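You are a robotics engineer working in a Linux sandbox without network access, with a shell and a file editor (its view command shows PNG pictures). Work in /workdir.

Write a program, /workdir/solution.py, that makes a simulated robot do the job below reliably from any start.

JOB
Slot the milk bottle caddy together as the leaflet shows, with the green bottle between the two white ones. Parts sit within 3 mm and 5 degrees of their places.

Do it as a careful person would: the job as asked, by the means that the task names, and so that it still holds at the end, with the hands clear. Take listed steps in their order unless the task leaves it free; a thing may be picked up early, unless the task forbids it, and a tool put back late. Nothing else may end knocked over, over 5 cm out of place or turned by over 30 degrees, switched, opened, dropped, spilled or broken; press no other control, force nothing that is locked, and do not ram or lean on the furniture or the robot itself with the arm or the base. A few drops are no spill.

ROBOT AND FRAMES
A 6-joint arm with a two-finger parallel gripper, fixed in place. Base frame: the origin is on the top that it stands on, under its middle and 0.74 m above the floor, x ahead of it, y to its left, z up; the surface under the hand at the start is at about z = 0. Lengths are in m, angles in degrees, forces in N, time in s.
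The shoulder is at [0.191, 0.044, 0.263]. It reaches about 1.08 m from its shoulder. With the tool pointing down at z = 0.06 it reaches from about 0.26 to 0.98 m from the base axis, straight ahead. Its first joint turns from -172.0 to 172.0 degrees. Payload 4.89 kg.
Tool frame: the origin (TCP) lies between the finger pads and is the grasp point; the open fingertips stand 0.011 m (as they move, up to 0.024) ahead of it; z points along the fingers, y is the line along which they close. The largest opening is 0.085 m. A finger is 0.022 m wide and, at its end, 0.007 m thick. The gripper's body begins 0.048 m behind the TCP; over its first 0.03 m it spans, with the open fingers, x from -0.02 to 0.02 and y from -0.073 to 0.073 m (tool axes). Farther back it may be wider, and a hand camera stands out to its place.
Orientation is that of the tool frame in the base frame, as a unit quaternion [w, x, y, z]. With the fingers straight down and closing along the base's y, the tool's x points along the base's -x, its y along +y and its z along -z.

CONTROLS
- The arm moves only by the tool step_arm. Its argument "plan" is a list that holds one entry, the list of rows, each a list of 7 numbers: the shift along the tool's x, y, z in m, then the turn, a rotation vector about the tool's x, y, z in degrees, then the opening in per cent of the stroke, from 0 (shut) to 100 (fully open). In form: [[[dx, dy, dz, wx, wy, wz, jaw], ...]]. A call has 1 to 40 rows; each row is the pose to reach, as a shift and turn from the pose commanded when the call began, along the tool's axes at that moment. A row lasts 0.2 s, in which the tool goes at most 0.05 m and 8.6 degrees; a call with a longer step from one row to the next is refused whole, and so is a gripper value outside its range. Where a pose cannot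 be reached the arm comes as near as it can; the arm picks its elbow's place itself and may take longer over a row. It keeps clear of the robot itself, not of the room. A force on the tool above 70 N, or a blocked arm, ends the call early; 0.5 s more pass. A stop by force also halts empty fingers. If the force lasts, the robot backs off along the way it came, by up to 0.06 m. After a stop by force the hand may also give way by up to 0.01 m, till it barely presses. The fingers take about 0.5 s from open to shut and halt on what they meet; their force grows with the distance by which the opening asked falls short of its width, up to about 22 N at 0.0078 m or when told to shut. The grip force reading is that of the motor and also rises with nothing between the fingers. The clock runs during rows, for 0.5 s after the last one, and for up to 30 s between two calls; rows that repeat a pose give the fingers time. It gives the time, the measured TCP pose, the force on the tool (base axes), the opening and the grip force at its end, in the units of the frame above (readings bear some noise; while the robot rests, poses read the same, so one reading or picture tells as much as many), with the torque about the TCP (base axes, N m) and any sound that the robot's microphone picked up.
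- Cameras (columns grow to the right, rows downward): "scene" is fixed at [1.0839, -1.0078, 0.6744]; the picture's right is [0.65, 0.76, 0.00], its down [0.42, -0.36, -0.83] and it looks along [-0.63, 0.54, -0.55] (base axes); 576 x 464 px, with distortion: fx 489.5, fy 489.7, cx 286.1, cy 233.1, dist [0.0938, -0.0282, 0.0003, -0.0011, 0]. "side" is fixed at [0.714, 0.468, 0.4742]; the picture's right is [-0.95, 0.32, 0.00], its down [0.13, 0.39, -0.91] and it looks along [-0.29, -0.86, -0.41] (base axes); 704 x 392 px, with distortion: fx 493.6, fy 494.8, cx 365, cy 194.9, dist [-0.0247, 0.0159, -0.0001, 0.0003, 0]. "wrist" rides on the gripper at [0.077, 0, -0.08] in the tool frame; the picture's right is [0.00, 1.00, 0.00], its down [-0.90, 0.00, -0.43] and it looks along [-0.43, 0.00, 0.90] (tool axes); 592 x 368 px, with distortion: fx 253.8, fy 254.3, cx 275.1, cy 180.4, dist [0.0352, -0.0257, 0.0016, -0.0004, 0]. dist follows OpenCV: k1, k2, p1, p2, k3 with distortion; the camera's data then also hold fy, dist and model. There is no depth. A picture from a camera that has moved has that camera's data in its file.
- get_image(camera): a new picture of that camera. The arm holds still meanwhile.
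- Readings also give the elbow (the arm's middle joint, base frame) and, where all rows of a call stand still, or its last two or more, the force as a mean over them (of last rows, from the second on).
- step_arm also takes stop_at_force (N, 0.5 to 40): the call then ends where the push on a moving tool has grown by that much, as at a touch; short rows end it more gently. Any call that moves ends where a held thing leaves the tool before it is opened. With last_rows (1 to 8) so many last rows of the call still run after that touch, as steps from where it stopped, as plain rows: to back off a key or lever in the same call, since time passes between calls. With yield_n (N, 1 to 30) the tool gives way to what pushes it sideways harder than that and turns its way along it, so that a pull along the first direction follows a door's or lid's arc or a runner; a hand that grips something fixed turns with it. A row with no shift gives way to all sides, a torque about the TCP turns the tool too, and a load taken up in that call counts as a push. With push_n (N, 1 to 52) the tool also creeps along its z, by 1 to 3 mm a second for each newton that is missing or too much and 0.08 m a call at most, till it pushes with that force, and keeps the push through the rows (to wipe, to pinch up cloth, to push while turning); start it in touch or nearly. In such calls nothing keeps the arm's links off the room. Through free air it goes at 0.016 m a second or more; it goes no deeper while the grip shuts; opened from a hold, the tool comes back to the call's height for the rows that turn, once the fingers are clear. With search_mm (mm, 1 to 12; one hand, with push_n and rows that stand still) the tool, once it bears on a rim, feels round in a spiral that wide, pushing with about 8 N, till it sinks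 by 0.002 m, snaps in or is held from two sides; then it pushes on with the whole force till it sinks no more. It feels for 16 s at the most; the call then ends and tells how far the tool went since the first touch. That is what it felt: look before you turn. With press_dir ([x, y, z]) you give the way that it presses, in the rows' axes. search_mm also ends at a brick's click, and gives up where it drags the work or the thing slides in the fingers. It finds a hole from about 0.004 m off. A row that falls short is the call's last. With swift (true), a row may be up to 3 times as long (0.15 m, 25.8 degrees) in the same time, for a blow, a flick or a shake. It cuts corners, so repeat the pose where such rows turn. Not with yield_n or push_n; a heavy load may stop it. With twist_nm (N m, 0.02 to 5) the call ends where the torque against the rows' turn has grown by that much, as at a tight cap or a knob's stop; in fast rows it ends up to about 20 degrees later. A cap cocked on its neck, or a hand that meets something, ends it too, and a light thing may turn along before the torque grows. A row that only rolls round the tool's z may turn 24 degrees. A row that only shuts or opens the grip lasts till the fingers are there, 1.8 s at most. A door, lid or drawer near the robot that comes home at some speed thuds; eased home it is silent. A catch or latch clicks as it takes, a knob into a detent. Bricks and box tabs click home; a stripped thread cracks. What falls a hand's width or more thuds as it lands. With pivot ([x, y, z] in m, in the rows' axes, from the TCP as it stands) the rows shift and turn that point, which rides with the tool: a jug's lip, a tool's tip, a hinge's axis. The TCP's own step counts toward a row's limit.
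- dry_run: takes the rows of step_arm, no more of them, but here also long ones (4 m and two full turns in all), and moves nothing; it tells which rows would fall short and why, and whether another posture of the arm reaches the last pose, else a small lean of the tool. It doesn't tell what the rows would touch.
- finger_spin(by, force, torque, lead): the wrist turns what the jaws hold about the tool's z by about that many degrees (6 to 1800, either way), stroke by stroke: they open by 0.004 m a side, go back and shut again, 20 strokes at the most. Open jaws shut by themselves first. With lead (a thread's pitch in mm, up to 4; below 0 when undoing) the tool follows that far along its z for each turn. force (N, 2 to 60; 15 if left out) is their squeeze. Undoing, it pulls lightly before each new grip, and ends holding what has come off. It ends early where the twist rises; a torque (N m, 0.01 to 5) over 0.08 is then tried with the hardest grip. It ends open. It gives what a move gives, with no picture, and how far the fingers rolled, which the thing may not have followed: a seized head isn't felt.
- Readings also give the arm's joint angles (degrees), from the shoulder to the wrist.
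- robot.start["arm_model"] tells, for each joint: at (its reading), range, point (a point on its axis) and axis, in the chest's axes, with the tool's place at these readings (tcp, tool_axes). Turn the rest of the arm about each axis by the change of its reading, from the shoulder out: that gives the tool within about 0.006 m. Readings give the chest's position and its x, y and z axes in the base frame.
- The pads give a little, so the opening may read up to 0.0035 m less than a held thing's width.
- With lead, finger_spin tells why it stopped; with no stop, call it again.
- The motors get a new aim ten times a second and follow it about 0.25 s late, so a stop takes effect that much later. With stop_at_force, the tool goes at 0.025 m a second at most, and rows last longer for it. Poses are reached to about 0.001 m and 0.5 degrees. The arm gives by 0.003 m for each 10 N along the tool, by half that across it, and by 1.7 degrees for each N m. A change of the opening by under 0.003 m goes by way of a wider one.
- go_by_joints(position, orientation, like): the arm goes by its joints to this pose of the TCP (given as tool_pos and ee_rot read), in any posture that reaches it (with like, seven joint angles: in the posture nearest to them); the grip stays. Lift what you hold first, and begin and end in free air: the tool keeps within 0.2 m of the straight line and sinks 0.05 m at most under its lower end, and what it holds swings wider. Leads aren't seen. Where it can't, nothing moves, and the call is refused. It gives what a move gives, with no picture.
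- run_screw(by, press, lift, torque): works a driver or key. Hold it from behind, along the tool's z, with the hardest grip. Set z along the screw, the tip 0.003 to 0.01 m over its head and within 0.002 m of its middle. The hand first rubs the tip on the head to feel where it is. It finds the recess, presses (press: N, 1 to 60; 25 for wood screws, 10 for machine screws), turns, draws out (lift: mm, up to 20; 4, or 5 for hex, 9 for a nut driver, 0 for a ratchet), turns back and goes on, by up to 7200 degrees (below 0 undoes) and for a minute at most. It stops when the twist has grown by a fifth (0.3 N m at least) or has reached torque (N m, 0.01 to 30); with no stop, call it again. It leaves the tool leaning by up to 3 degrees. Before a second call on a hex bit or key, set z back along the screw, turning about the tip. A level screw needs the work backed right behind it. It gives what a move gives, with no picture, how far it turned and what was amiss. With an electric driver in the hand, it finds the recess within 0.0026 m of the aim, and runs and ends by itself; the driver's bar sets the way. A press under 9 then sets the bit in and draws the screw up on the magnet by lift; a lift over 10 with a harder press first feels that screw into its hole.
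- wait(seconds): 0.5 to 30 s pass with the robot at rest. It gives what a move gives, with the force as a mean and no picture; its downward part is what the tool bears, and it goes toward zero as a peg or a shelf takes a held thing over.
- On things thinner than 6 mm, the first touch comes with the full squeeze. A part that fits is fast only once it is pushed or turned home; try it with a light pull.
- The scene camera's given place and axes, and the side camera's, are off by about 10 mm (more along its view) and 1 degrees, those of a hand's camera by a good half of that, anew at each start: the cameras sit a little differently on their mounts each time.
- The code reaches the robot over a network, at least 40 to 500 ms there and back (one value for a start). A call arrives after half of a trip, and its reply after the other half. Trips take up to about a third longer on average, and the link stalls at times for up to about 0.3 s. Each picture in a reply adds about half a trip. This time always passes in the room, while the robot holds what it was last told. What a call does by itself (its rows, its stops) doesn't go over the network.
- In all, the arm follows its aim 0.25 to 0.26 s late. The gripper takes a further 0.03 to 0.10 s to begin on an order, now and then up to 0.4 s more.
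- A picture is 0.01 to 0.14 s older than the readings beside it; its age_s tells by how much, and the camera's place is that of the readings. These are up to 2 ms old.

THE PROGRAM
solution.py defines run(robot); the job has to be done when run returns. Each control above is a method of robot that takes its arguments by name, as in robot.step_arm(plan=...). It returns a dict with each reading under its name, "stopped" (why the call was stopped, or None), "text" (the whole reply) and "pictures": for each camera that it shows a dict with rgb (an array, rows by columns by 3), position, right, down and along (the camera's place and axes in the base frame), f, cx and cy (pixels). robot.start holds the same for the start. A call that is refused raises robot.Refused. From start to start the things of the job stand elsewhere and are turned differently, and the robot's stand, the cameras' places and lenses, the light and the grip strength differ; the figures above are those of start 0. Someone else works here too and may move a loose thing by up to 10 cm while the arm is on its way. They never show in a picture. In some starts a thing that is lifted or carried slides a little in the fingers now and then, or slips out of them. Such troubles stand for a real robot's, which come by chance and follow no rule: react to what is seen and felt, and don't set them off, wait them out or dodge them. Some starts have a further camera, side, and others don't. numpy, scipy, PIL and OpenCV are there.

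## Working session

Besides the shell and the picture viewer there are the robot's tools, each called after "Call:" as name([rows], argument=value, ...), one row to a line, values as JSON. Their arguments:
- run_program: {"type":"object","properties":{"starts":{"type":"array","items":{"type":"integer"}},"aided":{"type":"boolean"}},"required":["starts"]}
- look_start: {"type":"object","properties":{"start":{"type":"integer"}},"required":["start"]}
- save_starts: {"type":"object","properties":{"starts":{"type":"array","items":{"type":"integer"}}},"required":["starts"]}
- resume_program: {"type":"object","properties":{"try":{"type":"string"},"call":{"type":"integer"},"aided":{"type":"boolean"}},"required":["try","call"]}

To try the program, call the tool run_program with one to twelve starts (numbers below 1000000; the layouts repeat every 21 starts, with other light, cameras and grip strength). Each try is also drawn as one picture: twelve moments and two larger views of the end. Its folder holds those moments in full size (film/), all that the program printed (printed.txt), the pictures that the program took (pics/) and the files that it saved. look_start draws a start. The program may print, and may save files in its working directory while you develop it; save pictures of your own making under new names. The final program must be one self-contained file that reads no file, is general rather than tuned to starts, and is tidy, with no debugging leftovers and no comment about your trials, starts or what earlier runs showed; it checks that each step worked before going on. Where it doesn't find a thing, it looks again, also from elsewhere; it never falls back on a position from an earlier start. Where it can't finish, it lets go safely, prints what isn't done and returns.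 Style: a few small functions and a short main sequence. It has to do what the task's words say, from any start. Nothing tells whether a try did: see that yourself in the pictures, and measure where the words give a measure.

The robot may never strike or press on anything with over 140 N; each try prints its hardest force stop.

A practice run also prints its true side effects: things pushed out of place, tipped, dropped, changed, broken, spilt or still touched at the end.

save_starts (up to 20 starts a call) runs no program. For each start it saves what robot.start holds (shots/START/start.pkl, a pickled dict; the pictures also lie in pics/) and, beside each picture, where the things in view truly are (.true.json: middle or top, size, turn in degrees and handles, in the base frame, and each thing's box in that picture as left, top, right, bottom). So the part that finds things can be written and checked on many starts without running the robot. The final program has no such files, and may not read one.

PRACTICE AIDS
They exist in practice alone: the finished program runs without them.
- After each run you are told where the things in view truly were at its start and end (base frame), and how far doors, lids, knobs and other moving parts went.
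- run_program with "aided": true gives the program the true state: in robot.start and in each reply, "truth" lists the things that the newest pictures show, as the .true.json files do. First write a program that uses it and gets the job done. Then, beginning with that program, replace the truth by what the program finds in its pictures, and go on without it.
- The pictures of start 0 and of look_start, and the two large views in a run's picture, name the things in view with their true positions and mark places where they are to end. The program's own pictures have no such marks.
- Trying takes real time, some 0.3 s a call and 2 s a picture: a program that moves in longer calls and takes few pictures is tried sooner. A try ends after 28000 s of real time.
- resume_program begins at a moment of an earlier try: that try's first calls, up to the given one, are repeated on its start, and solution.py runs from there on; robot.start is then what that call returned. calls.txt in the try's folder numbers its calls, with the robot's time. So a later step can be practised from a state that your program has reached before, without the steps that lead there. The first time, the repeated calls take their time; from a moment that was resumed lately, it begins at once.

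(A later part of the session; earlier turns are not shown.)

Call:
run_program(starts=[2,20,210,1051,2104,3157,4210,5263,6316,7368], aided=false)

```text
start 2: the simulator could not run this start; take another

start 20: the program ran to its end; ended at 1133 s after 472 calls; force stops 0; side effects: none; picture: runs/030_start20/film.png
truly, at the start (base frame, m): caddy floor middle [0.295, -0.545, 0.009], turned -2.0 degrees; caddy end board middle [0.307, -0.897, 0.01], turned 94.0 degrees; caddy side rail middle [0.344, -0.134, 0.024], turned 166.0 degrees; caddy end board middle [0.298, -0.769, 0.01], turned 94.0 degrees; caddy side rail middle [0.358, -0.075, 0.024], turned 166.0 degrees; caddy handle middle [0.43, -0.372, 0.006], turned 60.0 degrees; white milk bottle middle [0.449, -0.724, 0.054], turned -3.0 degrees; green milk bottle middle [0.464, -0.908, 0.054], turned -176.0 degrees; white milk bottle middle [0.458, -0.823, 0.054], turned -176.0 degrees; caddy rail tray middle [0.348, -0.114, 0.009], turned 76.0 degrees
truly, at the end (base frame, m): caddy floor middle [0.296, -0.545, 0.009], turned -3.0 degrees; caddy end board middle [0.197, -0.54, 0.079], turned 87.0 degrees; caddy side rail middle [0.298, -0.512, 0.05], turned 177.0 degrees; caddy end board middle [0.395, -0.55, 0.079], turned 87.0 degrees; caddy side rail middle [0.294, -0.579, 0.05], turned 177.0 degrees; caddy handle middle [0.482, -0.36, 0.006], turned 65.0 degrees; white milk bottle middle [0.356, -0.549, 0.056], turned -6.0 degrees; green milk bottle middle [0.295, -0.545, 0.056], turned 164.0 degrees; white milk bottle middle [0.235, -0.543, 0.056], turned -15.0 degrees
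Trying again: the fingers did not get round the handle.
Trying again: the handle had to be drawn into the open.
Trying again: the handle had to be drawn into the open.
Trying again: the handle had to be drawn into the open.
Trying again: the handle had to be drawn into the open.
Trying again: the handle had to be drawn into the open.
Trying again: the handle had to be drawn into the open.
Trying again: the handle had to be drawn into the open.
Not finished: the oak handle did not go into its seat. Parts not put in: oak handle

start 210: the program ran to its end; ended at 702 s after 333 calls; force stops 0; side effects: none; picture: runs/030_start210/film.png
truly, at the start (base frame, m): caddy floor middle [0.384, -0.415, 0.009], turned -154.0 degrees; caddy end board middle [0.348, -0.824, 0.01], turned 97.0 degrees; caddy side rail middle [0.395, -0.075, 0.024], turned -178.0 degrees; caddy end board middle [0.333, -0.697, 0.01], turned 97.0 degrees; caddy side rail middle [0.398, -0.016, 0.024], turned -178.0 degrees; caddy handle middle [0.387, -0.137, 0.015], turned -180.0 degrees; white milk bottle middle [0.485, -0.658, 0.054], turned -173.0 degrees; green milk bottle middle [0.507, -0.84, 0.054], turned 164.0 degrees; white milk bottle middle [0.495, -0.742, 0.054], turned -173.0 degrees; caddy leaflet middle [0.176, -0.439, 0.143], turned 98.0 degrees
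truly, at the end (base frame, m): caddy floor middle [0.383, -0.415, 0.009], turned -153.0 degrees; caddy end board middle [0.471, -0.37, 0.079], turned 117.0 degrees; caddy side rail middle [0.368, -0.385, 0.05], turned -153.0 degrees; caddy end board middle [0.294, -0.46, 0.079], turned 117.0 degrees; caddy side rail middle [0.398, -0.445, 0.05], turned -153.0 degrees; caddy handle middle [0.382, -0.415, 0.138], turned -153.0 degrees; white milk bottle middle [0.329, -0.443, 0.056], turned -146.0 degrees; green milk bottle middle [0.383, -0.414, 0.056], turned 161.0 degrees; white milk bottle middle [0.437, -0.388, 0.056], turned -176.0 degrees; caddy leaflet middle [0.152, -0.443, 0.133], turned 98.0 degrees; caddy board tray middle [0.403, -0.757, 0.007], turned 98.0 degrees
The caddy is together.

start 1051: the program ran to its end; ended at 847 s after 394 calls; force stops 0; side effects: none; picture: runs/030_start1051/film.png
truly, at the start (base frame, m): caddy floor middle [0.365, -0.35, 0.009], turned 143.0 degrees; caddy end board middle [0.331, -0.831, 0.01], turned 85.0 degrees; caddy side rail middle [0.405, -0.073, 0.024], turned -172.0 degrees; caddy end board middle [0.342, -0.704, 0.01], turned 85.0 degrees; caddy side rail middle [0.397, -0.013, 0.024], turned -172.0 degrees; caddy handle middle [0.414, -0.14, 0.015], turned -172.0 degrees; white milk bottle middle [0.488, -0.687, 0.054], turned -114.0 degrees; green milk bottle middle [0.46, -0.859, 0.054], turned 22.0 degrees; white milk bottle middle [0.492, -0.782, 0.054], turned 175.0 degrees; caddy leaflet middle [0.053, -0.505, 0.133], turned 94.0 degrees
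truly, at the end (base frame, m): caddy floor middle [0.366, -0.349, 0.009], turned 143.0 degrees; caddy end board middle [0.287, -0.289, 0.079], turned 53.0 degrees; caddy side rail middle [0.387, -0.323, 0.05], turned 143.0 degrees; caddy end board middle [0.445, -0.409, 0.079], turned -127.0 degrees; caddy side rail middle [0.346, -0.376, 0.05], turned 143.0 degrees; caddy handle middle [0.366, -0.349, 0.138], turned 143.0 degrees; white milk bottle middle [0.414, -0.385, 0.056], turned 86.0 degrees; green milk bottle middle [0.365, -0.35, 0.056], turned 31.0 degrees; white milk bottle middle [0.318, -0.313, 0.056], turned 162.0 degrees; caddy rail tray middle [0.403, -0.053, 0.009], turned 98.0 degrees
Trying again: stopped in row 1: the held thing left the tool; the commanded pose is now the measured one.
Trying again: the bottle is not where it was.
The caddy is together.

start 2104: the program ran to its end; ended at 647 s after 296 calls; force stops 0; side effects: none; picture: runs/030_start2104/film.png
truly, at the start (base frame, m): caddy floor middle [0.37, -0.454, 0.009], turned -141.0 degrees; caddy end board middle [0.339, -0.821, 0.01], turned 88.0 degrees; caddy side rail middle [0.375, -0.05, 0.024], turned -173.0 degrees; caddy end board middle [0.343, -0.693, 0.01], turned 88.0 degrees; caddy side rail middle [0.368, 0.01, 0.024], turned -173.0 degrees; caddy handle middle [0.374, -0.098, 0.015], turned -161.0 degrees; white milk bottle middle [0.499, -0.677, 0.054], turned 178.0 degrees; green milk bottle middle [0.512, -0.861, 0.054], turned 39.0 degrees; white milk bottle middle [0.521, -0.765, 0.054], turned 70.0 degrees; caddy leaflet middle [0.077, -0.501, 0.133], turned 98.0 degrees; caddy board tray middle [0.402, -0.759, 0.007],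 turned 88.0 degrees
truly, at the end (base frame, m): caddy floor middle [0.371, -0.454, 0.009], turned -141.0 degrees; caddy end board middle [0.447, -0.391, 0.079], turned -51.0 degrees; caddy side rail middle [0.392, -0.48, 0.05], turned -141.0 degrees; caddy end board middle [0.294, -0.516, 0.079], turned 129.0 degrees; caddy side rail middle [0.349, -0.428, 0.05], turned -141.0 degrees; caddy handle middle [0.37, -0.454, 0.138], turned -141.0 degrees; white milk bottle middle [0.323, -0.491, 0.056], turned 172.0 degrees; green milk bottle middle [0.371, -0.454, 0.056], turned 33.0 degrees; white milk bottle middle [0.418, -0.416, 0.056], turned 94.0 degrees; caddy board tray middle [0.402, -0.759, 0.007], turned 88.0 degrees; caddy leaflet middle [0.077, -0.501, 0.133], turned 98.0 degrees
The caddy is together.

start 3157: the program ran to its end; ended at 598 s after 289 calls; force stops 0; side effects: none; picture: runs/030_start3157/film.png
truly, at the start (base frame, m): caddy floor middle [0.364, -0.418, 0.009], turned 74.0 degrees; caddy end board middle [0.357, -0.786, 0.01], turned 96.0 degrees; caddy side rail middle [0.393, -0.061, 0.024], turned 175.0 degrees; caddy end board middle [0.344, -0.659, 0.01], turned 96.0 degrees; caddy side rail middle [0.398, -0.002, 0.024], turned 175.0 degrees; caddy handle middle [0.387, -0.129, 0.015], turned 175.0 degrees; white milk bottle middle [0.511, -0.616, 0.054], turned -53.0 degrees; green milk bottle middle [0.514, -0.792, 0.054], turned -174.0 degrees; white milk bottle middle [0.506, -0.708, 0.054], turned -174.0 degrees; caddy rail tray middle [0.394, -0.042, 0.009], turned 85.0 degrees
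truly, at the end (base frame, m): caddy floor middle [0.364, -0.417, 0.009], turned 75.0 degrees; caddy end board middle [0.39, -0.322, 0.079], turned 165.0 degrees; caddy side rail middle [0.396, -0.426, 0.05], turned -105.0 degrees; caddy end board middle [0.337, -0.512, 0.079], turned 165.0 degrees; caddy side rail middle [0.331, -0.409, 0.05], turned -105.0 degrees; caddy handle middle [0.363, -0.417, 0.138], turned -105.0 degrees; white milk bottle middle [0.348, -0.475, 0.056], turned -9.0 degrees; green milk bottle middle [0.364, -0.416, 0.056], turned -175.0 degrees; white milk bottle middle [0.38, -0.358, 0.056], turned -115.0 degrees; caddy board tray middle [0.411, -0.717, 0.007], turned 96.0 degrees; caddy leaflet middle [0.049, -0.447, 0.133], turned 81.0 degrees
The caddy is together.

start 4210: the program ran to its end; ended at 626 s after 302 calls; force stops 0; side effects: none; picture: runs/030_start4210/film.png
truly, at the start (base frame, m): caddy floor middle [0.33, -0.412, 0.009], turned 63.0 degrees; caddy end board middle [0.352, -0.847, 0.01], turned 90.0 degrees; caddy side rail middle [0.396, -0.086, 0.024], turned -177.0 degrees; caddy end board middle [0.351, -0.719, 0.01], turned 90.0 degrees; caddy side rail middle [0.393, -0.026, 0.024], turned -177.0 degrees; caddy handle middle [0.383, -0.123, 0.015], turned -171.0 degrees; white milk bottle middle [0.527, -0.519, 0.05], turned -150.0 degrees; green milk bottle middle [0.509, -0.867, 0.054], turned -180.0 degrees; white milk bottle middle [0.492, -0.709, 0.054], turned 83.0 degrees; caddy leaflet middle [0.065, -0.588, 0.133], turned 93.0 degrees; caddy rail tray middle [0.395, -0.066, 0.009], turned 93.0 degrees
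truly, at the end (base frame, m): caddy floor middle [0.331, -0.411, 0.009], turned 63.0 degrees; caddy end board middle [0.375, -0.323, 0.079], turned -27.0 degrees; caddy side rail middle [0.361, -0.426, 0.05], turned -117.0 degrees; caddy end board middle [0.286, -0.499, 0.079], turned 153.0 degrees; caddy side rail middle [0.3, -0.396, 0.05], turned -117.0 degrees; caddy handle middle [0.33, -0.411, 0.138], turned -117.0 degrees; white milk bottle middle [0.303, -0.464, 0.056], turned 153.0 degrees; green milk bottle middle [0.331, -0.411, 0.056], turned 168.0 degrees; white milk bottle middle [0.357, -0.357, 0.056], turned 131.0 degrees; caddy board tray middle [0.413, -0.782, 0.007], turned 90.0 degrees; caddy leaflet middle [0.065, -0.588, 0.133], turned 93.0 degrees
The caddy is together.

start 5263: the program ran to its end; ended at 798 s after 420 calls; force stops 0; side effects: none; picture: runs/030_start5263/film.png
truly, at the start (base frame, m): caddy floor middle [0.323, -0.466, 0.009], turned -125.0 degrees; caddy end board middle [0.368, -0.818, 0.01], turned 91.0 degrees; caddy side rail middle [0.392, -0.173, 0.024], turned 177.0 degrees; caddy end board middle [0.364, -0.69, 0.01], turned 91.0 degrees; caddy side rail middle [0.395, -0.113, 0.024], turned 177.0 degrees; caddy handle middle [0.361, -0.222, 0.015], turned 7.0 degrees; white milk bottle middle [0.52, -0.665, 0.054], turned -179.0 degrees; green milk bottle middle [0.524, -0.835, 0.054], turned -179.0 degrees; white milk bottle middle [0.506, -0.749, 0.054], turned 142.0 degrees; caddy rail tray middle [0.393, -0.153, 0.009], turned 87.0 degrees
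truly, at the end (base frame, m): caddy floor middle [0.324, -0.467, 0.009], turned -125.0 degrees; caddy end board middle [0.381, -0.386, 0.079], turned -35.0 degrees; caddy side rail middle [0.297, -0.448, 0.05], turned -125.0 degrees; caddy end board middle [0.267, -0.548, 0.079], turned 145.0 degrees; caddy side rail middle [0.351, -0.487, 0.05], turned -125.0 degrees; caddy handle middle [0.324, -0.468, 0.138], turned 55.0 degrees; white milk bottle middle [0.289, -0.516, 0.056], turned -124.0 degrees; green milk bottle middle [0.323, -0.466, 0.056], turned -109.0 degrees; white milk bottle middle [0.359, -0.418, 0.056], turned 137.0 degrees; caddy board tray middle [0.427, -0.752, 0.007], turned 91.0 degrees; caddy leaflet middle [0.086, -0.554, 0.133], turned 84.0 degrees
Trying again: stopped in row 4: the held thing left the tool; the commanded pose is now the measured one.
The caddy is together.

start 6316: the program ran to its end; ended at 641 s after 318 calls; force stops 0; side effects: none; picture: runs/030_start6316/film.png
truly, at the start (base frame, m): caddy floor middle [0.45, -0.505, 0.009], turned -161.0 degrees; caddy end board middle [0.354, -0.81, 0.01], turned 89.0 degrees; caddy side rail middle [0.382, -0.146, 0.024], turned -172.0 degrees; caddy end board middle [0.355, -0.682, 0.01], turned 89.0 degrees; caddy side rail middle [0.373, -0.087, 0.024], turned -172.0 degrees; caddy handle middle [0.397, -0.241, 0.015], turned 7.0 degrees; white milk bottle middle [0.498, -0.656, 0.054], turned 3.0 degrees; green milk bottle middle [0.509, -0.833, 0.054], turned 179.0 degrees; white milk bottle middle [0.51, -0.748, 0.054], turned 179.0 degrees; caddy leaflet middle [0.051, -0.48, 0.133], turned 82.0 degrees
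truly, at the end (base frame, m): caddy floor middle [0.45, -0.505, 0.009], turned -161.0 degrees; caddy end board middle [0.543, -0.472, 0.079], turned -70.0 degrees; caddy side rail middle [0.461, -0.537, 0.05], turned -160.0 degrees; caddy end board middle [0.356, -0.538, 0.079], turned 110.0 degrees; caddy side rail middle [0.438, -0.474, 0.05], turned -161.0 degrees; caddy handle middle [0.45, -0.506, 0.138], turned 19.0 degrees; white milk bottle middle [0.393, -0.526, 0.056], turned -8.0 degrees; green milk bottle middle [0.451, -0.506, 0.056], turned 168.0 degrees; white milk bottle middle [0.507, -0.486, 0.056], turned -175.0 degrees; caddy board tray middle [0.415, -0.747, 0.007], turned 89.0 degrees; caddy leaflet middle [0.051, -0.48, 0.133], turned 82.0 degrees
The caddy is together.

start 7368: the program ran to its end; ended at 627 s after 319 calls; force stops 0; side effects: none; picture: runs/030_start7368/film.png
truly, at the start (base frame, m): caddy floor middle [0.425, -0.344, 0.009], turned 160.0 degrees; caddy end board middle [0.363, -0.85, 0.01], turned 95.0 degrees; caddy side rail middle [0.404, -0.084, 0.024], turned 170.0 degrees; caddy end board middle [0.353, -0.722, 0.01], turned 95.0 degrees; caddy side rail middle [0.414, -0.024, 0.024], turned 170.0 degrees; caddy handle middle [0.393, -0.151, 0.015], turned 170.0 degrees; white milk bottle middle [0.506, -0.689, 0.054], turned -175.0 degrees; green milk bottle middle [0.504, -0.88, 0.054], turned -74.0 degrees; white milk bottle middle [0.513, -0.773, 0.054], turned -175.0 degrees; caddy rail tray middle [0.407, -0.064, 0.009], turned 80.0 degrees
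truly, at the end (base frame, m): caddy floor middle [0.425, -0.345, 0.009], turned 160.0 degrees; caddy end board middle [0.332, -0.311, 0.079], turned 70.0 degrees; caddy side rail middle [0.436, -0.313, 0.05], turned 160.0 degrees; caddy end board middle [0.518, -0.378, 0.079], turned -110.0 degrees; caddy side rail middle [0.414, -0.376, 0.05], turned 160.0 degrees; caddy handle middle [0.425, -0.344, 0.138], turned 160.0 degrees; white milk bottle middle [0.481, -0.365, 0.056], turned 150.0 degrees; green milk bottle middle [0.426, -0.345, 0.056], turned -14.0 degrees; white milk bottle middle [0.369, -0.324, 0.056], turned 120.0 degrees; caddy rail tray middle [0.407, -0.064, 0.009], turned 80.0 degrees
The caddy is together.
```

```bash
cd /workdir; ls; wc -l src/*; ls runs | tail -20; cat runs/030_start20/printed.txt
```

```text
__pycache__
build.sh
dev
pics
runs
shots
solution.py
src
start0
   62 src/a_geo.py
  181 src/b_shapes.py
  172 src/c_vision.py
  134 src/d_find.py
  230 src/e_ways.py
   68 src/f_hand.py
  528 src/g_job.py
 1375 total
028_start101
028_start102
028_start103
028_start30
028_start43
028_start59
028_start95
028_start96
029_start0
029_start105
029_start42
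030_start1051
030_start20
030_start210
030_start2104
030_start3157
030_start4210
030_start5263
030_start6316
030_start7368
Trying again: the fingers did not get round the handle.
Trying again: the handle had to be drawn into the open.
Trying again: the handle had to be drawn into the open.
Trying again: the handle had to be drawn into the open.
Trying again: the handle had to be drawn into the open.
Trying again: the handle had to be drawn into the open.
Trying again: the handle had to be drawn into the open.
Trying again: the handle had to be drawn into the open.
Not finished: the oak handle did not go into its seat. Parts not put in: oak handle
```

View /workdir/runs/030_start20/film.png

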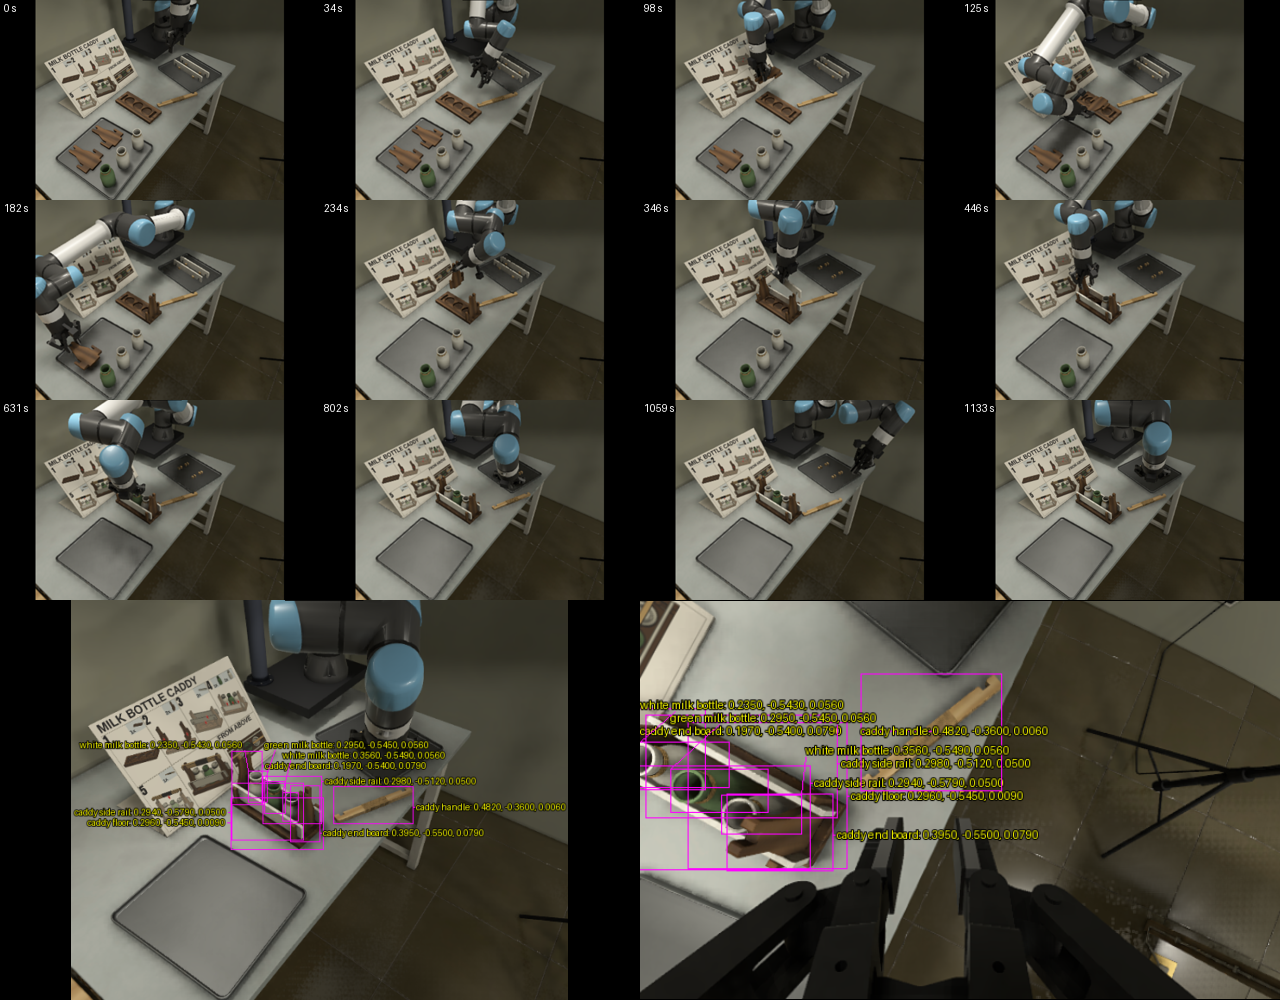

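```bash
cd /workdir; cat src/a_geo.py src/b_shapes.py
```

```text
"""Slots the milk bottle caddy together: floor, end boards, side rails, bottles, handle.

Every part is found by fitting its edges to pictures of the wrist camera, whose
place on the hand is first measured on the caddy's floor. Poses are 4 x 4 matrices.
"""
from collections import namedtuple
from contextlib import suppress
from copy import copy
from functools import lru_cache
from itertools import combinations, product, takewhile

import cv2
import numpy as np
from numpy.linalg import inv
from scipy.sparse.csgraph import dijkstra
from scipy.spatial.transform import Rotation


# ---------------------------------------------------------------- poses

UP = np.array([0, 0, 1.0])


def pose(p=(0, 0, 0), R=np.eye(3)):
    T = np.eye(4)
    T[:3, :3], T[:3, 3] = R, p
    return T


def mm(x=0.0, y=0.0, z=0.0):
    return pose(np.array([x, y, z]) / 1000)


def turn(axis, degrees):
    return pose(R=cv2.Rodrigues(np.radians(degrees) * np.eye(3)['xyz'.index(axis)])[0])


def twist(v):
    """The pose for a shift (m) and a rotation vector (rad)."""
    return pose(v[:3], cv2.Rodrigues(np.array(v[3:6], float))[0])


def rotvec(T):
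    return Rotation.from_matrix(T[:3, :3]).as_rotvec()


def apply(T, X):
    return X @ T[:3, :3].T + T[:3, 3]


def length(v):
    return np.linalg.norm(v, axis=-1)


def unit(v):
    return v / np.maximum(length(v), 1e-12)[..., None]


def ramp(x, low, high):
    return np.clip((x - low) / (high - low), 0, 1)


# ---------------------------------------------------------------- the parts' shapes (mm)

def mirrored(half):
    return half + [(-x, y) for x, y in half[::-1]]


def bar_outline(height, notch):
    return mirrored([(92.6, 0), (92.6, notch), (105.4, notch), (105.4, 0), (120, 0),
                     (120, height - 3), (117, height)])


def rim_edges(outline, level, side, hole=False):
    """Samples along the edge of a flat face: point, tangent, both faces' normals, sharpness."""
    rows, corners = [], np.c_[outline, np.full(len(outline), level)]
    for a, b in zip(corners, np.roll(corners, -1, 0)):
        along, count = unit(b - a), max(1, round(length(b - a) / 4))
        wall = np.cross(along, (0, 0, -1 if hole else 1))
        rows += [[*(a + (b - a) * (i + 0.5) / count), *along, 0, 0, side, *wall, 1] for i in range(count)]
    return rows


def plate_edges(outline, low, high):
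    rows = rim_edges(outline, low, -1) + rim_edges(outline, high, 1)
    corners = np.c_[outline, np.zeros(len(outline))]
    for a, b, c in zip(np.roll(corners, 1, 0), corners, np.roll(corners, -1, 0)):
        if np.cross(b - a, c - b)[2] > 0:
            walls = unit(np.cross([b - a, c - b], (0, 0, 1)))
            rows += [[*b[:2], z, 0, 0, 1, *walls.ravel(), 1] for z in np.linspace(low + 2, high - 2, 3)]
    return rows


def upright_edges(outline, thickness):
    rows = np.array(plate_edges(outline, -thickness / 2, thickness / 2))
    return np.c_[apply(turn('x', 90), rows[:, :12].reshape(-1, 3)).reshape(-1, 12), rows[:, 12]]


def hole_edges(outline):
    """A bevelled rim shows its top where the eye looks over it, and its foot where the eye sees the wall."""
    top = np.array(rim_edges(outline, 18, 1, hole=True))
    foot, wall = top.copy(), top[:, 9:12]
    foot[:, :3], foot[:, 6:9], top[:, 12] = top[:, :3] + 0.7 * wall - (0, 0, 1.6), wall, 0.5
    return [*top, *foot]


def floor_edges():
    rows = plate_edges(mirrored([(120, -47), (120, 47)]), 0, 18)
    circle = 27.2 * np.exp(2j * np.pi * np.arange(30) / 30)
    for x in (-60, 0, 60):
        rows += hole_edges(np.c_[circle.real + x, circle.imag])
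    for x in (-99, 99):
        rows += hole_edges(np.add(mirrored([(7, -26), (7, 26)]), (x, 0)))
    return rows


def bottle_edges():
    profile = np.array([(0, 0), (22, 0), (25.2, 3), (25.2, 56), (24, 64), (17.5, 79), (17.5, 100), (14, 100), (14, 90)])
    steps = np.diff(profile, axis=0)
    normals = unit(np.c_[steps[:, 1], np.zeros(len(steps)), -steps[:, 0]])
    rows = [[r, 0, z, 0, 1, 0, *normals[i], *normals[i + 1], z == 100]
            for i, (r, z) in enumerate(profile[1:-1]) if z != 79]
    for (r, z), step, n in list(zip(profile, steps, normals))[2:5]:
        facets = [apply(turn('z', a), n) for a in (-5, 5)]
        count = round(length(step) / 4)
        rows += [[r + s * step[0], 0, z + s * step[1], *unit(np.insert(step, 1, 0)), *facets[0], *facets[1], 0]
                 for s in (np.arange(count) + 0.5) / count]
    rows = np.array(rows)
    return np.vstack([np.c_[apply(turn('z', a), rows[:, :12].reshape(-1, 3)).reshape(-1, 12), rows[:, 12]]
                      for a in range(0, 360, 10)])


def box(x, y, z, rounding=0):
    """A box from its ranges: middle, half sizes and the radius of its upright corners, in m."""
    ranges = np.array([x, y, z])
    return np.r_[ranges.mean(1), np.ptp(ranges, axis=1) / 2, rounding] / 1000


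BOARD_OUTLINE = mirrored([(25, 0), (25, 12), (47, 12), (47, 64), (38, 64), (38, 44), (29, 44), (29, 66),
                          (18, 100), (18, 143), (15, 146), (6.4, 146), (6.4, 130)])
EDGES = {'floor': np.array(floor_edges()), 'board': upright_edges(BOARD_OUTLINE, 12),
         'rail': upright_edges(bar_outline(40, 20), 8.3), 'handle': upright_edges(bar_outline(22, 10), 12.2),
         'bottle': bottle_edges(), 'tray': np.array(rim_edges(mirrored([(135, -155), (135, 155)]), 14, 1))}
BOXES = {
    'floor': [box((-120, 120), (-47, 47), (0, 18))],
    'board': [box(x, (-6, 6), z) for x, z in [
        ((-25, 25), (0, 12)), ((-47, 47), (12, 44)), ((-47, -38), (44, 64)), ((38, 47), (44, 64)),
        ((-29, 29), (44, 70)), ((-24, 24), (70, 90)), ((-18, 18), (90, 146))]],
    'rail': [box((-120, 120), (-4, 4), (0, 40))],
    'handle': [box((-120, 120), (-6, 6), (0, 22))],
    'bottle': [box((-25, 25), (-25, 25), (0, 72), 25), box((-18, 18), (-18, 18), (72, 100), 18)],
    'blocks': [box((x - 8, x + 8), (-13, 13), (0, 14)) for x in (-60, 60)],
    'tray': [box((x - 7, x + 7), (-155, 155), (0, 14)) for x in (-132, 132)]
    + [box((-135, 135), (y - 7, y + 7), (0, 14)) for y in (-152, 152)],
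    'leaflet': [box((-215, 215), (-2, 2), (0, 330))],
    'stand': [box((-200, 175), (-225, 225), (0, 120)), box((-165, -35), (-235, -105), (0, 1500), 65)],
}
MIDDLE = {'floor': mm(z=9), 'board': mm(z=60), 'rail': mm(z=20), 'handle': mm(z=11), 'bottle': mm(z=50), 'tray': mm()}


@lru_cache(None)
def part_balls(kind):
    """Balls (x, y, z, radius) that fill a part."""
    balls = []
    for b in BOXES[kind]:
        r = b[3:6].min()
        axes = [np.linspace(c - h + r, c + h - r, int(2 * (h - r) / max(r, 0.012)) + 1 + (h > r))
                for c, h in zip(b[:3], b[3:6])]
        balls += [(*p, r) for p in product(*axes)]
    return np.array(balls)


def moved(T, balls):
    return np.c_[apply(T, balls[:, :3]), balls[:, 3]]


def room(balls, parts):
    """The gap between each ball and the nearest part or the table."""
    return np.min([balls[:, 2]] + [p.distance(balls[:, :3]) for p in parts], axis=0) - balls[:, 3]


class Part:
    def __init__(self, kind, T, colour=None):
        self.kind, self.T, self.colour, self.boxes = kind, T, colour, np.array(BOXES[kind])

    def at(self, T):
        return Part(self.kind, T, self.colour)

    @property
    def middle(self):
        return (self.T @ MIDDLE[self.kind])[:3, 3]

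    @property
    def lying(self):
        return self.T[2, 2] < 0.7

    @property
    def balls(self):
        return moved(self.T, part_balls(self.kind))

    def distance(self, X):
        """Signed distance of points from the part."""
        b = self.boxes
        q = np.abs(apply(inv(self.T), X)[:, None] - b[:, :3]) - b[:, 3:6]
        flat = q[..., :2] + b[:, 6:]
        d = np.stack([length(np.maximum(flat, 0)) + np.minimum(flat.max(-1), 0) - b[:, 6], q[..., 2]], -1)
        return (length(np.maximum(d, 0)) + np.minimum(d.max(-1), 0)).min(1)

    def overlaps(self, others):
        """Whether more of the part is inside the others than their joints account for."""
        balls = self.balls
        depth = np.min([balls[:, 3]] + [p.distance(balls[:, :3]) for p in others], axis=0)
        return (1 - ramp(depth / balls[:, 3], -1, 1)).mean() > 0.17

    def hides(self, X, eye, grow):
        """Whether the part, grown by this much, stands between the eye and the points."""
        b, back = self.boxes, inv(self.T)
        half = b[:, 3:6] + grow - 0.25 * b[:, 6:] * (1, 1, 0)
        start, ray = apply(back, eye), apply(back, X)[:, None] - apply(back, eye) + 1e-9
        a, c = (b[:, :3] - half - start) / ray, (b[:, :3] + half - start) / ray
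        enter, leave = np.minimum(a, c).max(-1), np.maximum(a, c).min(-1)
        return ((enter < leave) & (enter < 1) & (leave > 0)).any(1)


def tip(gap):
    """How far the fingertips stand ahead of the tool point at this opening."""
    return np.sqrt(0.057 ** 2 - (gap / 2 - 0.005) ** 2) - 0.0322


@lru_cache(None)
def hand_balls(gap):
    """The gripper and its camera as balls (x, y, z, radius) in the tool's frame."""
    g, t = gap * 500, tip(gap) * 1000
    side = [(x, g + 3.5, t - 3.5 - z, 3.5) for x in (-7.5, 0, 7.5) for z in (0, 7)]
    side += [(x, g + 6.5, t - z, 6.5) for x in (-5, 5) for z in (13, 22, 31)]
    side += [(x, g + 7, t - 44, 8) for x in (-7, 7)]
    side += [(0, y, z, 9) for y, z in np.linspace((g + 22, t - 47), (60, -78), 6)]
    side += [(x, y, z, 8) for x in (-12, 12) for y, z in np.linspace((g + 6, t - 52), (16, -56), 3)]
    side += [(0, 22, -68, 21), (0, 45, -84, 14), (-43, 8, -88, 12), (-43, 8, -105, 12), (77, 4, -96, 20)]
    body = [(0, 0, z, 40) for z in range(-115, -260, -24)] + [(50, 0, -112, 10)]
    return np.array(side + [(x, -y, z, r) for x, y, z, r in side] + body) / 1000
```

```bash
cd /workdir; cat src/c_vision.py src/d_find.py
```

```text
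# ---------------------------------------------------------------- seeing

MOUNT = mm(76.6, 0, -80) @ turn('y', -25.46) @ turn('z', 90)
Trace = namedtuple('Trace', 'view points pixels normals offsets weights')


class View:
    """A picture of the wrist camera. Its given place is corrected by `fix`."""

    def __init__(self, picture, gap, fix, white=None):
        axes = np.array([picture['right'], picture['down'], picture['along']]).T
        self.given = pose(picture['position'], Rotation.from_matrix(axes).as_matrix())
        self.focal = np.array([picture['f'], picture['fy']])
        self.centre, self.dist = np.array([picture['cx'], picture['cy']]), np.array(picture['dist'])
        self.raw, self.gap, self.held = picture['rgb'], max(gap, 0), []
        self.adjust(fix, np.full(3, 160) if white is None else white)

    def adjust(self, fix, white):
        self.T, self.rgb = self.given @ fix, (self.raw / white).astype(np.float32)
        self.clear = np.ones(self.raw.shape[:2], np.float32)
        balls = hand_balls(round(self.gap, 3))
        X = apply(self.given @ inv(MOUNT), balls[:, :3])
        for u, depth, r in zip(self.project(X), apply(inv(self.T), X)[:, 2], balls[:, 3]):
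            if depth > 0.04:
                cv2.circle(self.clear, u.astype(int).tolist(), int(self.focal[0] * (r + 0.002) / depth), 0, -1)

    def project(self, X, camera=None):
        q = apply(inv(self.T if camera is None else camera), X)
        x, y = np.moveaxis(q[..., :2] / np.maximum(q[..., 2:], 1e-4), -1, 0)
        k1, k2, p1, p2, k3 = self.dist
        r = np.minimum(x * x + y * y, 2.5)
        g = 1 + r * (k1 + r * (k2 + r * k3)) + 2 * np.clip(p1 * y + p2 * x, -0.01, 0.01)
        return np.stack([x * g + p2 * r, y * g + p1 * r], -1) * self.focal + self.centre

    def colours(self, u):
        return cv2.remap(self.rgb, u.astype(np.float32), None, cv2.INTER_CUBIC, borderMode=cv2.BORDER_REPLICATE)

    def shows(self, u):
        inside = ((u > 2) & (u < np.array(self.clear.shape[::-1]) - 3)).all(-1)
        column, row = np.moveaxis(np.where(inside[..., None], u, 0).astype(int), -1, 0)
        return inside & (self.clear[row, column] > 0)


def table_colour(views):
    pixels = np.vstack([v.raw[:200:4, ::4].reshape(-1, 3) for v in views]).astype(float)
    light = pixels.sum(1)
    return np.median(pixels[(light > np.percentile(light, 55)) & (light < np.percentile(light, 90))], axis=0)


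def likeness(rgb, colour):
    """From 0 to 1: how well pixels, scaled so that the table is white, suit a part's colour."""
    r, g, b = np.moveaxis(np.maximum(rgb, 0), -1, 0)
    warm, green = (r - b) / (r + b + 0.04), (2 * g - r - b) / (2 * g + r + b + 0.08)
    if colour == 'green':
        return ramp(green, 0.04, 0.1)
    if colour == 'dark':
        return ramp(g, 0.75, 0.55) * ramp(warm, 0.2, 0.1)
    if colour == 'white':
        return ramp(warm, 0.2, 0.13) * ramp(green, 0.07, 0.04) * ramp(g, 0.15, 0.3) * (0.5 + ramp(warm, 0, 0.03) / 2)
    return ramp(warm, 0.08, 0.2)


def visible_edges(part, eye):
    """Points and tangents (part's frame) of the edges that face the eye; on its outline, also the way out."""
    X, along, first, second, sharp = np.split(EDGES[part.kind], [3, 6, 9, 12], axis=1)
    rays = unit(apply(inv(part.T), eye) - X / 1000)
    facing = np.sort([(first * rays).sum(1), (second * rays).sum(1)], axis=0)
    grazing = 0.1 * sharp[:, 0]
    outline = (facing[0] < grazing) & (facing[1] > grazing)
    keep = outline | (facing[0] > grazing) & (sharp[:, 0] == 1)
    out = unit(first + second)
    return ((X - 0.3 * sharp * out) / 1000)[keep], along[keep], (out * outline[:, None])[keep]


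def trace(view, part, others, reach):
    """Looks across each visible edge of a part, up to `reach` pixels, for steps in colour."""
    eye = view.T[:3, 3]
    X, along, out = visible_edges(part, eye)
    W = apply(part.T, X)
    keep = view.shows(view.project(W)) & ~part.hides(W, eye, -0.002)
    for other in others + view.held:
        keep &= ~other.hides(W, eye, 0.0005)
    if keep.sum() < 3:
        return None
    W, along, out = W[keep], along[keep] @ part.T[:3, :3].T, out[keep] @ part.T[:3, :3].T
    u = view.project(W)
    t = unit(view.project(W + 1e-4 * along) - u)
    n = t[:, ::-1] * (1, -1)
    n *= np.where(((view.project(W + 1e-4 * out) - u) * n).sum(1) < 0, -1, 1)[:, None]
    s = np.arange(-reach - 2, reach + 2.1, 0.5)
    strip = np.mean([view.colours((u + k * t)[:, None] + s[:, None] * n[:, None]) for k in (-1, 0, 1)], axis=0)
    slope = length(strip[:, 2:] - strip[:, :-2])
    before, here, after = slope[:, 2:-4], slope[:, 3:-3], slope[:, 4:-2]
    offsets = s[4:-4] + 0.25 * (before - after) / np.minimum(before - 2 * here + after, -1e-6)
    alike = likeness(strip, part.colour)
    beyond = np.where(out.any(1)[:, None], 1 - 0.5 * alike[:, 8:], alike[:, 8:])
    weights = ((here > before) & (here >= after)) * here ** 2 / (here ** 2 + 0.07 ** 2) * alike[:, :-8] * beyond
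    best = np.argsort(-weights, axis=1)[:, :4]
    return Trace(view, W, u, n, np.take_along_axis(offsets, best, 1), np.take_along_axis(weights, best, 1))


def agreement(traces, width=0.8):
    """The share of the expected edges that are seen in their place."""
    seen = [(t.weights * np.exp(-0.5 * (t.offsets / width) ** 2)).max(1) for t in traces if t]
    return np.concatenate(seen).sum() / (sum(map(len, seen)) + 15) if seen else 0.0


def best_step(traces, predict, now, widths, starts):
    """Moves the unknowns (in standard deviations of their prior) to where the edges agree best."""
    J = np.vstack([np.array([((predict(t, 0.01 * e) - t.pixels) * t.normals).sum(1) / 0.01
                             for e in np.eye(len(now))]).T for t in traces])
    every = len(J) // 400 + 1 if starts > 1 else 1
    offsets, weights = (np.vstack(a)[::every] for a in ([t.offsets for t in traces], [t.weights for t in traces]))
    J, trust = J[::every], every / 1.5 ** 2
    steps = np.random.default_rng(0).normal(size=(starts, len(now))) * (np.arange(starts) > 0)[:, None]
    for width in widths:
        w = weights * np.exp(-0.5 * ((offsets - (steps @ J.T)[..., None]) / width) ** 2)
        support = w.max(-1).sum(-1) * every / 3 - ((steps + now) ** 2).sum(1) / 2
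        w = w ** 2 / (w.sum(-1, keepdims=True) + 0.05) * trust
        A = (J.T * w.sum(-1)[:, None]) @ J + np.eye(len(now))
        steps = np.linalg.solve(A, ((w * offsets).sum(-1) @ J - now)[..., None])[..., 0]
    return now + steps[support.argmax()]


def fit(parts, views, others, spread, frame=None, reach=10):
    """The rigid motion that best lays parts on their edges in the views, and their agreement there.

    `spread` tells how far they may have shifted (mm) along and turned (degrees) about the axes of `frame`.
    """
    frame = pose(parts[0].middle) if frame is None else frame
    scale, now = np.r_[np.divide(spread[:3], 1000), np.radians(spread[3:])], np.zeros(6)

    def motion(d):
        return frame @ twist(d * scale) @ inv(frame)

    def traces(pixels):
        group = [p.at(motion(now) @ p.T) for p in parts]
        found = [trace(v, p, others + [q for q in group if q is not p], pixels) for v in views for p in group]
        return [t for t in found if t]

    def predict(t, d):
        return t.view.project(apply(motion(now + d) @ inv(motion(now)), t.points))

    rounds = (reach, (3, 2, 2, 1.5, 1.5, 1, 1, 1), 60), (3, (1.2, 1, 0.8, 0.8), 1), (2, (0.7, 0.7, 0.7), 1)
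    for pixels, widths, starts in rounds:
        found = traces(pixels)
        if found:
            now = best_step(found, predict, now, widths, starts)
    return motion(now), agreement(traces(2))


def calibrate(floor, views, others, fix, white):
    """Fits the camera's place on the hand together with the floor's pose. Returns the new `fix`."""
    scale = np.r_[0.006, 0.006, 0.008, np.radians([0.7] * 3), 0.015, 0.015, 0.0003, np.radians([0.02, 0.02, 3])]
    start, now = floor.T, np.zeros(12)

    def unknowns(d):
        return fix @ twist((d * scale)[:6]), start @ twist((d * scale)[6:])

    def predict(t, d):
        camera, T = unknowns(now + d)
        return t.view.project(apply(T @ inv(floor.T), t.points), t.view.given @ camera)

    for pixels, starts in ((24, 60), (10, 20), (4, 1), (2, 1), (2, 1)):
        found = [t for t in (trace(v, floor, others, pixels) for v in views) if t]
        now = best_step(found, predict, now, np.geomspace(pixels / 3, max(0.7, pixels / 12), 10), starts)
        camera, floor.T = unknowns(now)
        for view in views:
            view.adjust(camera, white)
    return camera


# ---------------------------------------------------------------- finding things

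CELL = 0.002
SEEN = 0.27
TABLE = (0.1, 0.62, -1.06, 0.16)
FLAT = turn('x', 90)
# How a part rests, and how else it can after a fall: its pose, and the height (mm) of the outline seen from above.
RESTS = {'floor': [(mm(), 18)], 'tray': [(mm(), 14)], 'board': [(mm(z=6) @ FLAT, 12)],
         'rail': [(mm(), 40), (mm(z=4) @ FLAT, 8), (mm(z=3) @ turn('x', 45), 31), (mm(z=31) @ turn('x', 135), 31)],
         'handle': [(mm(), 22), (mm(z=6) @ FLAT, 12)],
         'bottle': [(mm(), 100), (mm(z=25) @ FLAT, 25)]}


def level_grid(area, level, cell):
    x, y = np.meshgrid(np.arange(*area[:2], cell), np.arange(*area[2:], cell), indexing='ij')
    return np.dstack([x, y, np.full_like(x, level)])


def edge_maps(views, colour, grid):
    """For 24 directions: how clearly a thing of this colour ends that way at each cell of a level grid."""
    maps, total = np.zeros((24, *grid.shape[:2]), np.float32), 0
    for view in views:
        u = view.project(grid)
        weight = (view.shows(u) * (unit(view.T[:3, 3] - grid)[..., 2] ** 3)).astype(np.float32)
        rgb = cv2.GaussianBlur(view.colours(u), (0, 0), 0.6)
        gx, gy = np.gradient(rgb, axis=(0, 1))
        xx, yy, xy = ((a * b).sum(-1) for a, b in ((gx, gx), (gy, gy), (gx, gy)))
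        alike, gain = likeness(rgb, colour), weight / (xx + yy + 0.05 ** 2)
        for k, a in enumerate(np.radians(np.arange(0, 360, 15, dtype=np.float32))):
            inside = np.roll(alike, (round(1.2 * np.cos(a)), round(1.2 * np.sin(a))), (0, 1))
            maps[k] += np.maximum((xx - yy) * np.cos(2 * a) + 2 * xy * np.sin(2 * a), 0) * gain * inside
        total = total + weight
    return [cv2.GaussianBlur(m / (total + 0.3), (0, 0), 0.8) for m in maps]


def guesses(views, part, level, area, count):
    """The best places and turns for the outline, at height `level`, of a part that rests over the origin."""
    grid, pad = level_grid(area, level, CELL), 105
    maps = [np.pad(m, pad) for m in edge_maps(views, part.colour, grid)]
    X, _, out = visible_edges(part, np.array([0, 0, 10.0]))
    X, out = apply(part.T, X), out @ part.T[:3, :3].T
    keep = np.flatnonzero((abs(X[:, 2] - level) < 0.003) & (length(out[:, :2]) > 0.3))
    keep = keep[::len(keep) // 90 + 1]
    spots, ways = (X[keep, :2] @ (1, 1j)) / CELL, np.angle(out[keep, :2] @ (1, 1j), deg=True)
    upright = part.T[2, 2] > 0.9
    best, yaws = np.zeros(grid.shape[:2]), np.zeros(grid.shape[:2])
    for yaw in range(0, 360 if not upright else 1 if part.kind == 'bottle' else 180, 2):
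        score = np.zeros(grid.shape[:2], np.float32)
        for spot, way in zip(spots * np.exp(1j * np.radians(yaw)) + pad * (1 + 1j), ways + yaw):
            i, j = round(spot.real), round(spot.imag)
            score += maps[round(way / 15) % 24][i:i + score.shape[0], j:j + score.shape[1]]
        yaws, best = np.where(score > best, yaw, yaws), np.maximum(score, best)
    peaks = np.argwhere((best > 0) & (best == cv2.dilate(best, np.ones((13, 13)))))
    peaks = sorted(map(tuple, peaks), key=lambda at: -best[at])[:count]
    return [part.at(pose(grid[at] * (1, 1, 0)) @ turn('z', yaws[at]) @ part.T) for at in peaks]


def exposure(part, views, others):
    """How many of a part's edge points the views should show."""
    return sum(len(t.points) for t in (trace(view, part, others, 1) for view in views) if t)


def best_views(views, part, others):
    def worth(view):
        return exposure(part, [view], others) * unit(view.T[:3, 3] - part.middle)[2] ** 2
    return sorted(views, key=worth, reverse=True)[:3]


def resting(views, kind, colour, area=TABLE, supports=(2,), fallen=False):
    """Guesses at where parts of a kind rest, on supports of these heights (mm)."""
    parts = []
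    for (T, level), support in product(RESTS[kind] if fallen else RESTS[kind][:1], supports):
        T = pose(-(T @ MIDDLE[kind])[:3, 3] * (1, 1, 0)) @ mm(z=support) @ T
        parts += guesses(views, Part(kind, T, colour), (support + level) / 1000, area, 6)
    return parts


def confirmed(parts, views, others, spread=(4, 4, 3, 1, 1, 2)):
    """Those guesses that the pictures bear out and that lie apart from all else, fitted, the clearest first."""
    rated, found = [], []
    for part in parts:
        near = best_views(views, part, others)
        motion, score = fit([part], near, others, spread)
        if score > SEEN:
            rated.append((score * exposure(part, near, others) ** 0.5, part.at(motion @ part.T)))
    for _, part in sorted(rated, key=lambda r: -r[0]):
        if not part.overlaps([p for p in others + found if p.kind in EDGES and p.kind != 'tray']):
            found.append(part)
    return found


def printed_points(views):
    """Points in space where features match between two views."""
    sift, seen, points = cv2.SIFT_create(), [], [np.zeros((0, 3))]
    for view in views:
        spots, marks = sift.detectAndCompute(view.raw, view.clear.astype(np.uint8))
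        if len(spots) > 2:
            flat = (np.array([s.pt for s in spots]) - view.centre) / view.focal
            flat = cv2.undistortPoints(flat[:, None], np.eye(3), view.dist)[:, 0]
            seen.append((view.T[:3, 3], unit(np.c_[flat, np.ones(len(flat))]) @ view.T[:3, :3].T, marks))
    for (p, rays_p, marks_p), (q, rays_q, marks_q) in combinations(seen, 2):
        pairs = [a for a, b in cv2.BFMatcher().knnMatch(marks_p, marks_q, 2) if a.distance < 0.75 * b.distance]
        a, b = rays_p[[m.queryIdx for m in pairs]], rays_q[[m.trainIdx for m in pairs]]
        n = np.cross(a, b)
        reach = (np.cross(q - p, b) * n).sum(1) / np.maximum(length(n), 0.1) ** 2
        points.append((p + reach[:, None] * a)[(abs(unit(n) @ (q - p)) < 0.005) & (length(n) > 0.1) & (reach > 0.1)])
    return np.vstack(points)


def find_leaflet(views):
    """The leaning sheet as an obstacle, wide enough for wherever its unseen sides may end."""
    X = printed_points(views)
    X = X[(X[:, 2] > 0.03) & (X[:, 2] < 0.3)]
    rng, best = np.random.default_rng(0), X[:0]
    for _ in range(2000 if len(X) > 20 else 0):
        a, b, c = rng.choice(X, 3, replace=False)
        n = unit(np.cross(b - a, c - a))
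        near = X[abs((X - a) @ n) < 0.005]
        if 0.4 < abs(n[2]) < 0.8 and len(near) > len(best):
            best = near
    if len(best) < 20:
        return None
    middle = best.mean(0)
    normal = np.linalg.svd(best - middle, full_matrices=False)[2][2]
    normal *= -np.sign(normal[2])
    across = unit(np.cross(normal, (0, 0, 1)))
    slope = np.cross(across, normal)
    leaflet = Part('leaflet', pose(middle - slope * middle[2] / slope[2], np.array([across, normal, slope]).T))
    low, high = np.percentile((best - middle) @ across, (1, 99))
    leaflet.T = leaflet.T @ pose(((low + high) / 2, 0, 0))
    leaflet.boxes[0, 3] = max(0.215, 0.4 - (high - low) / 2)
    return leaflet
```

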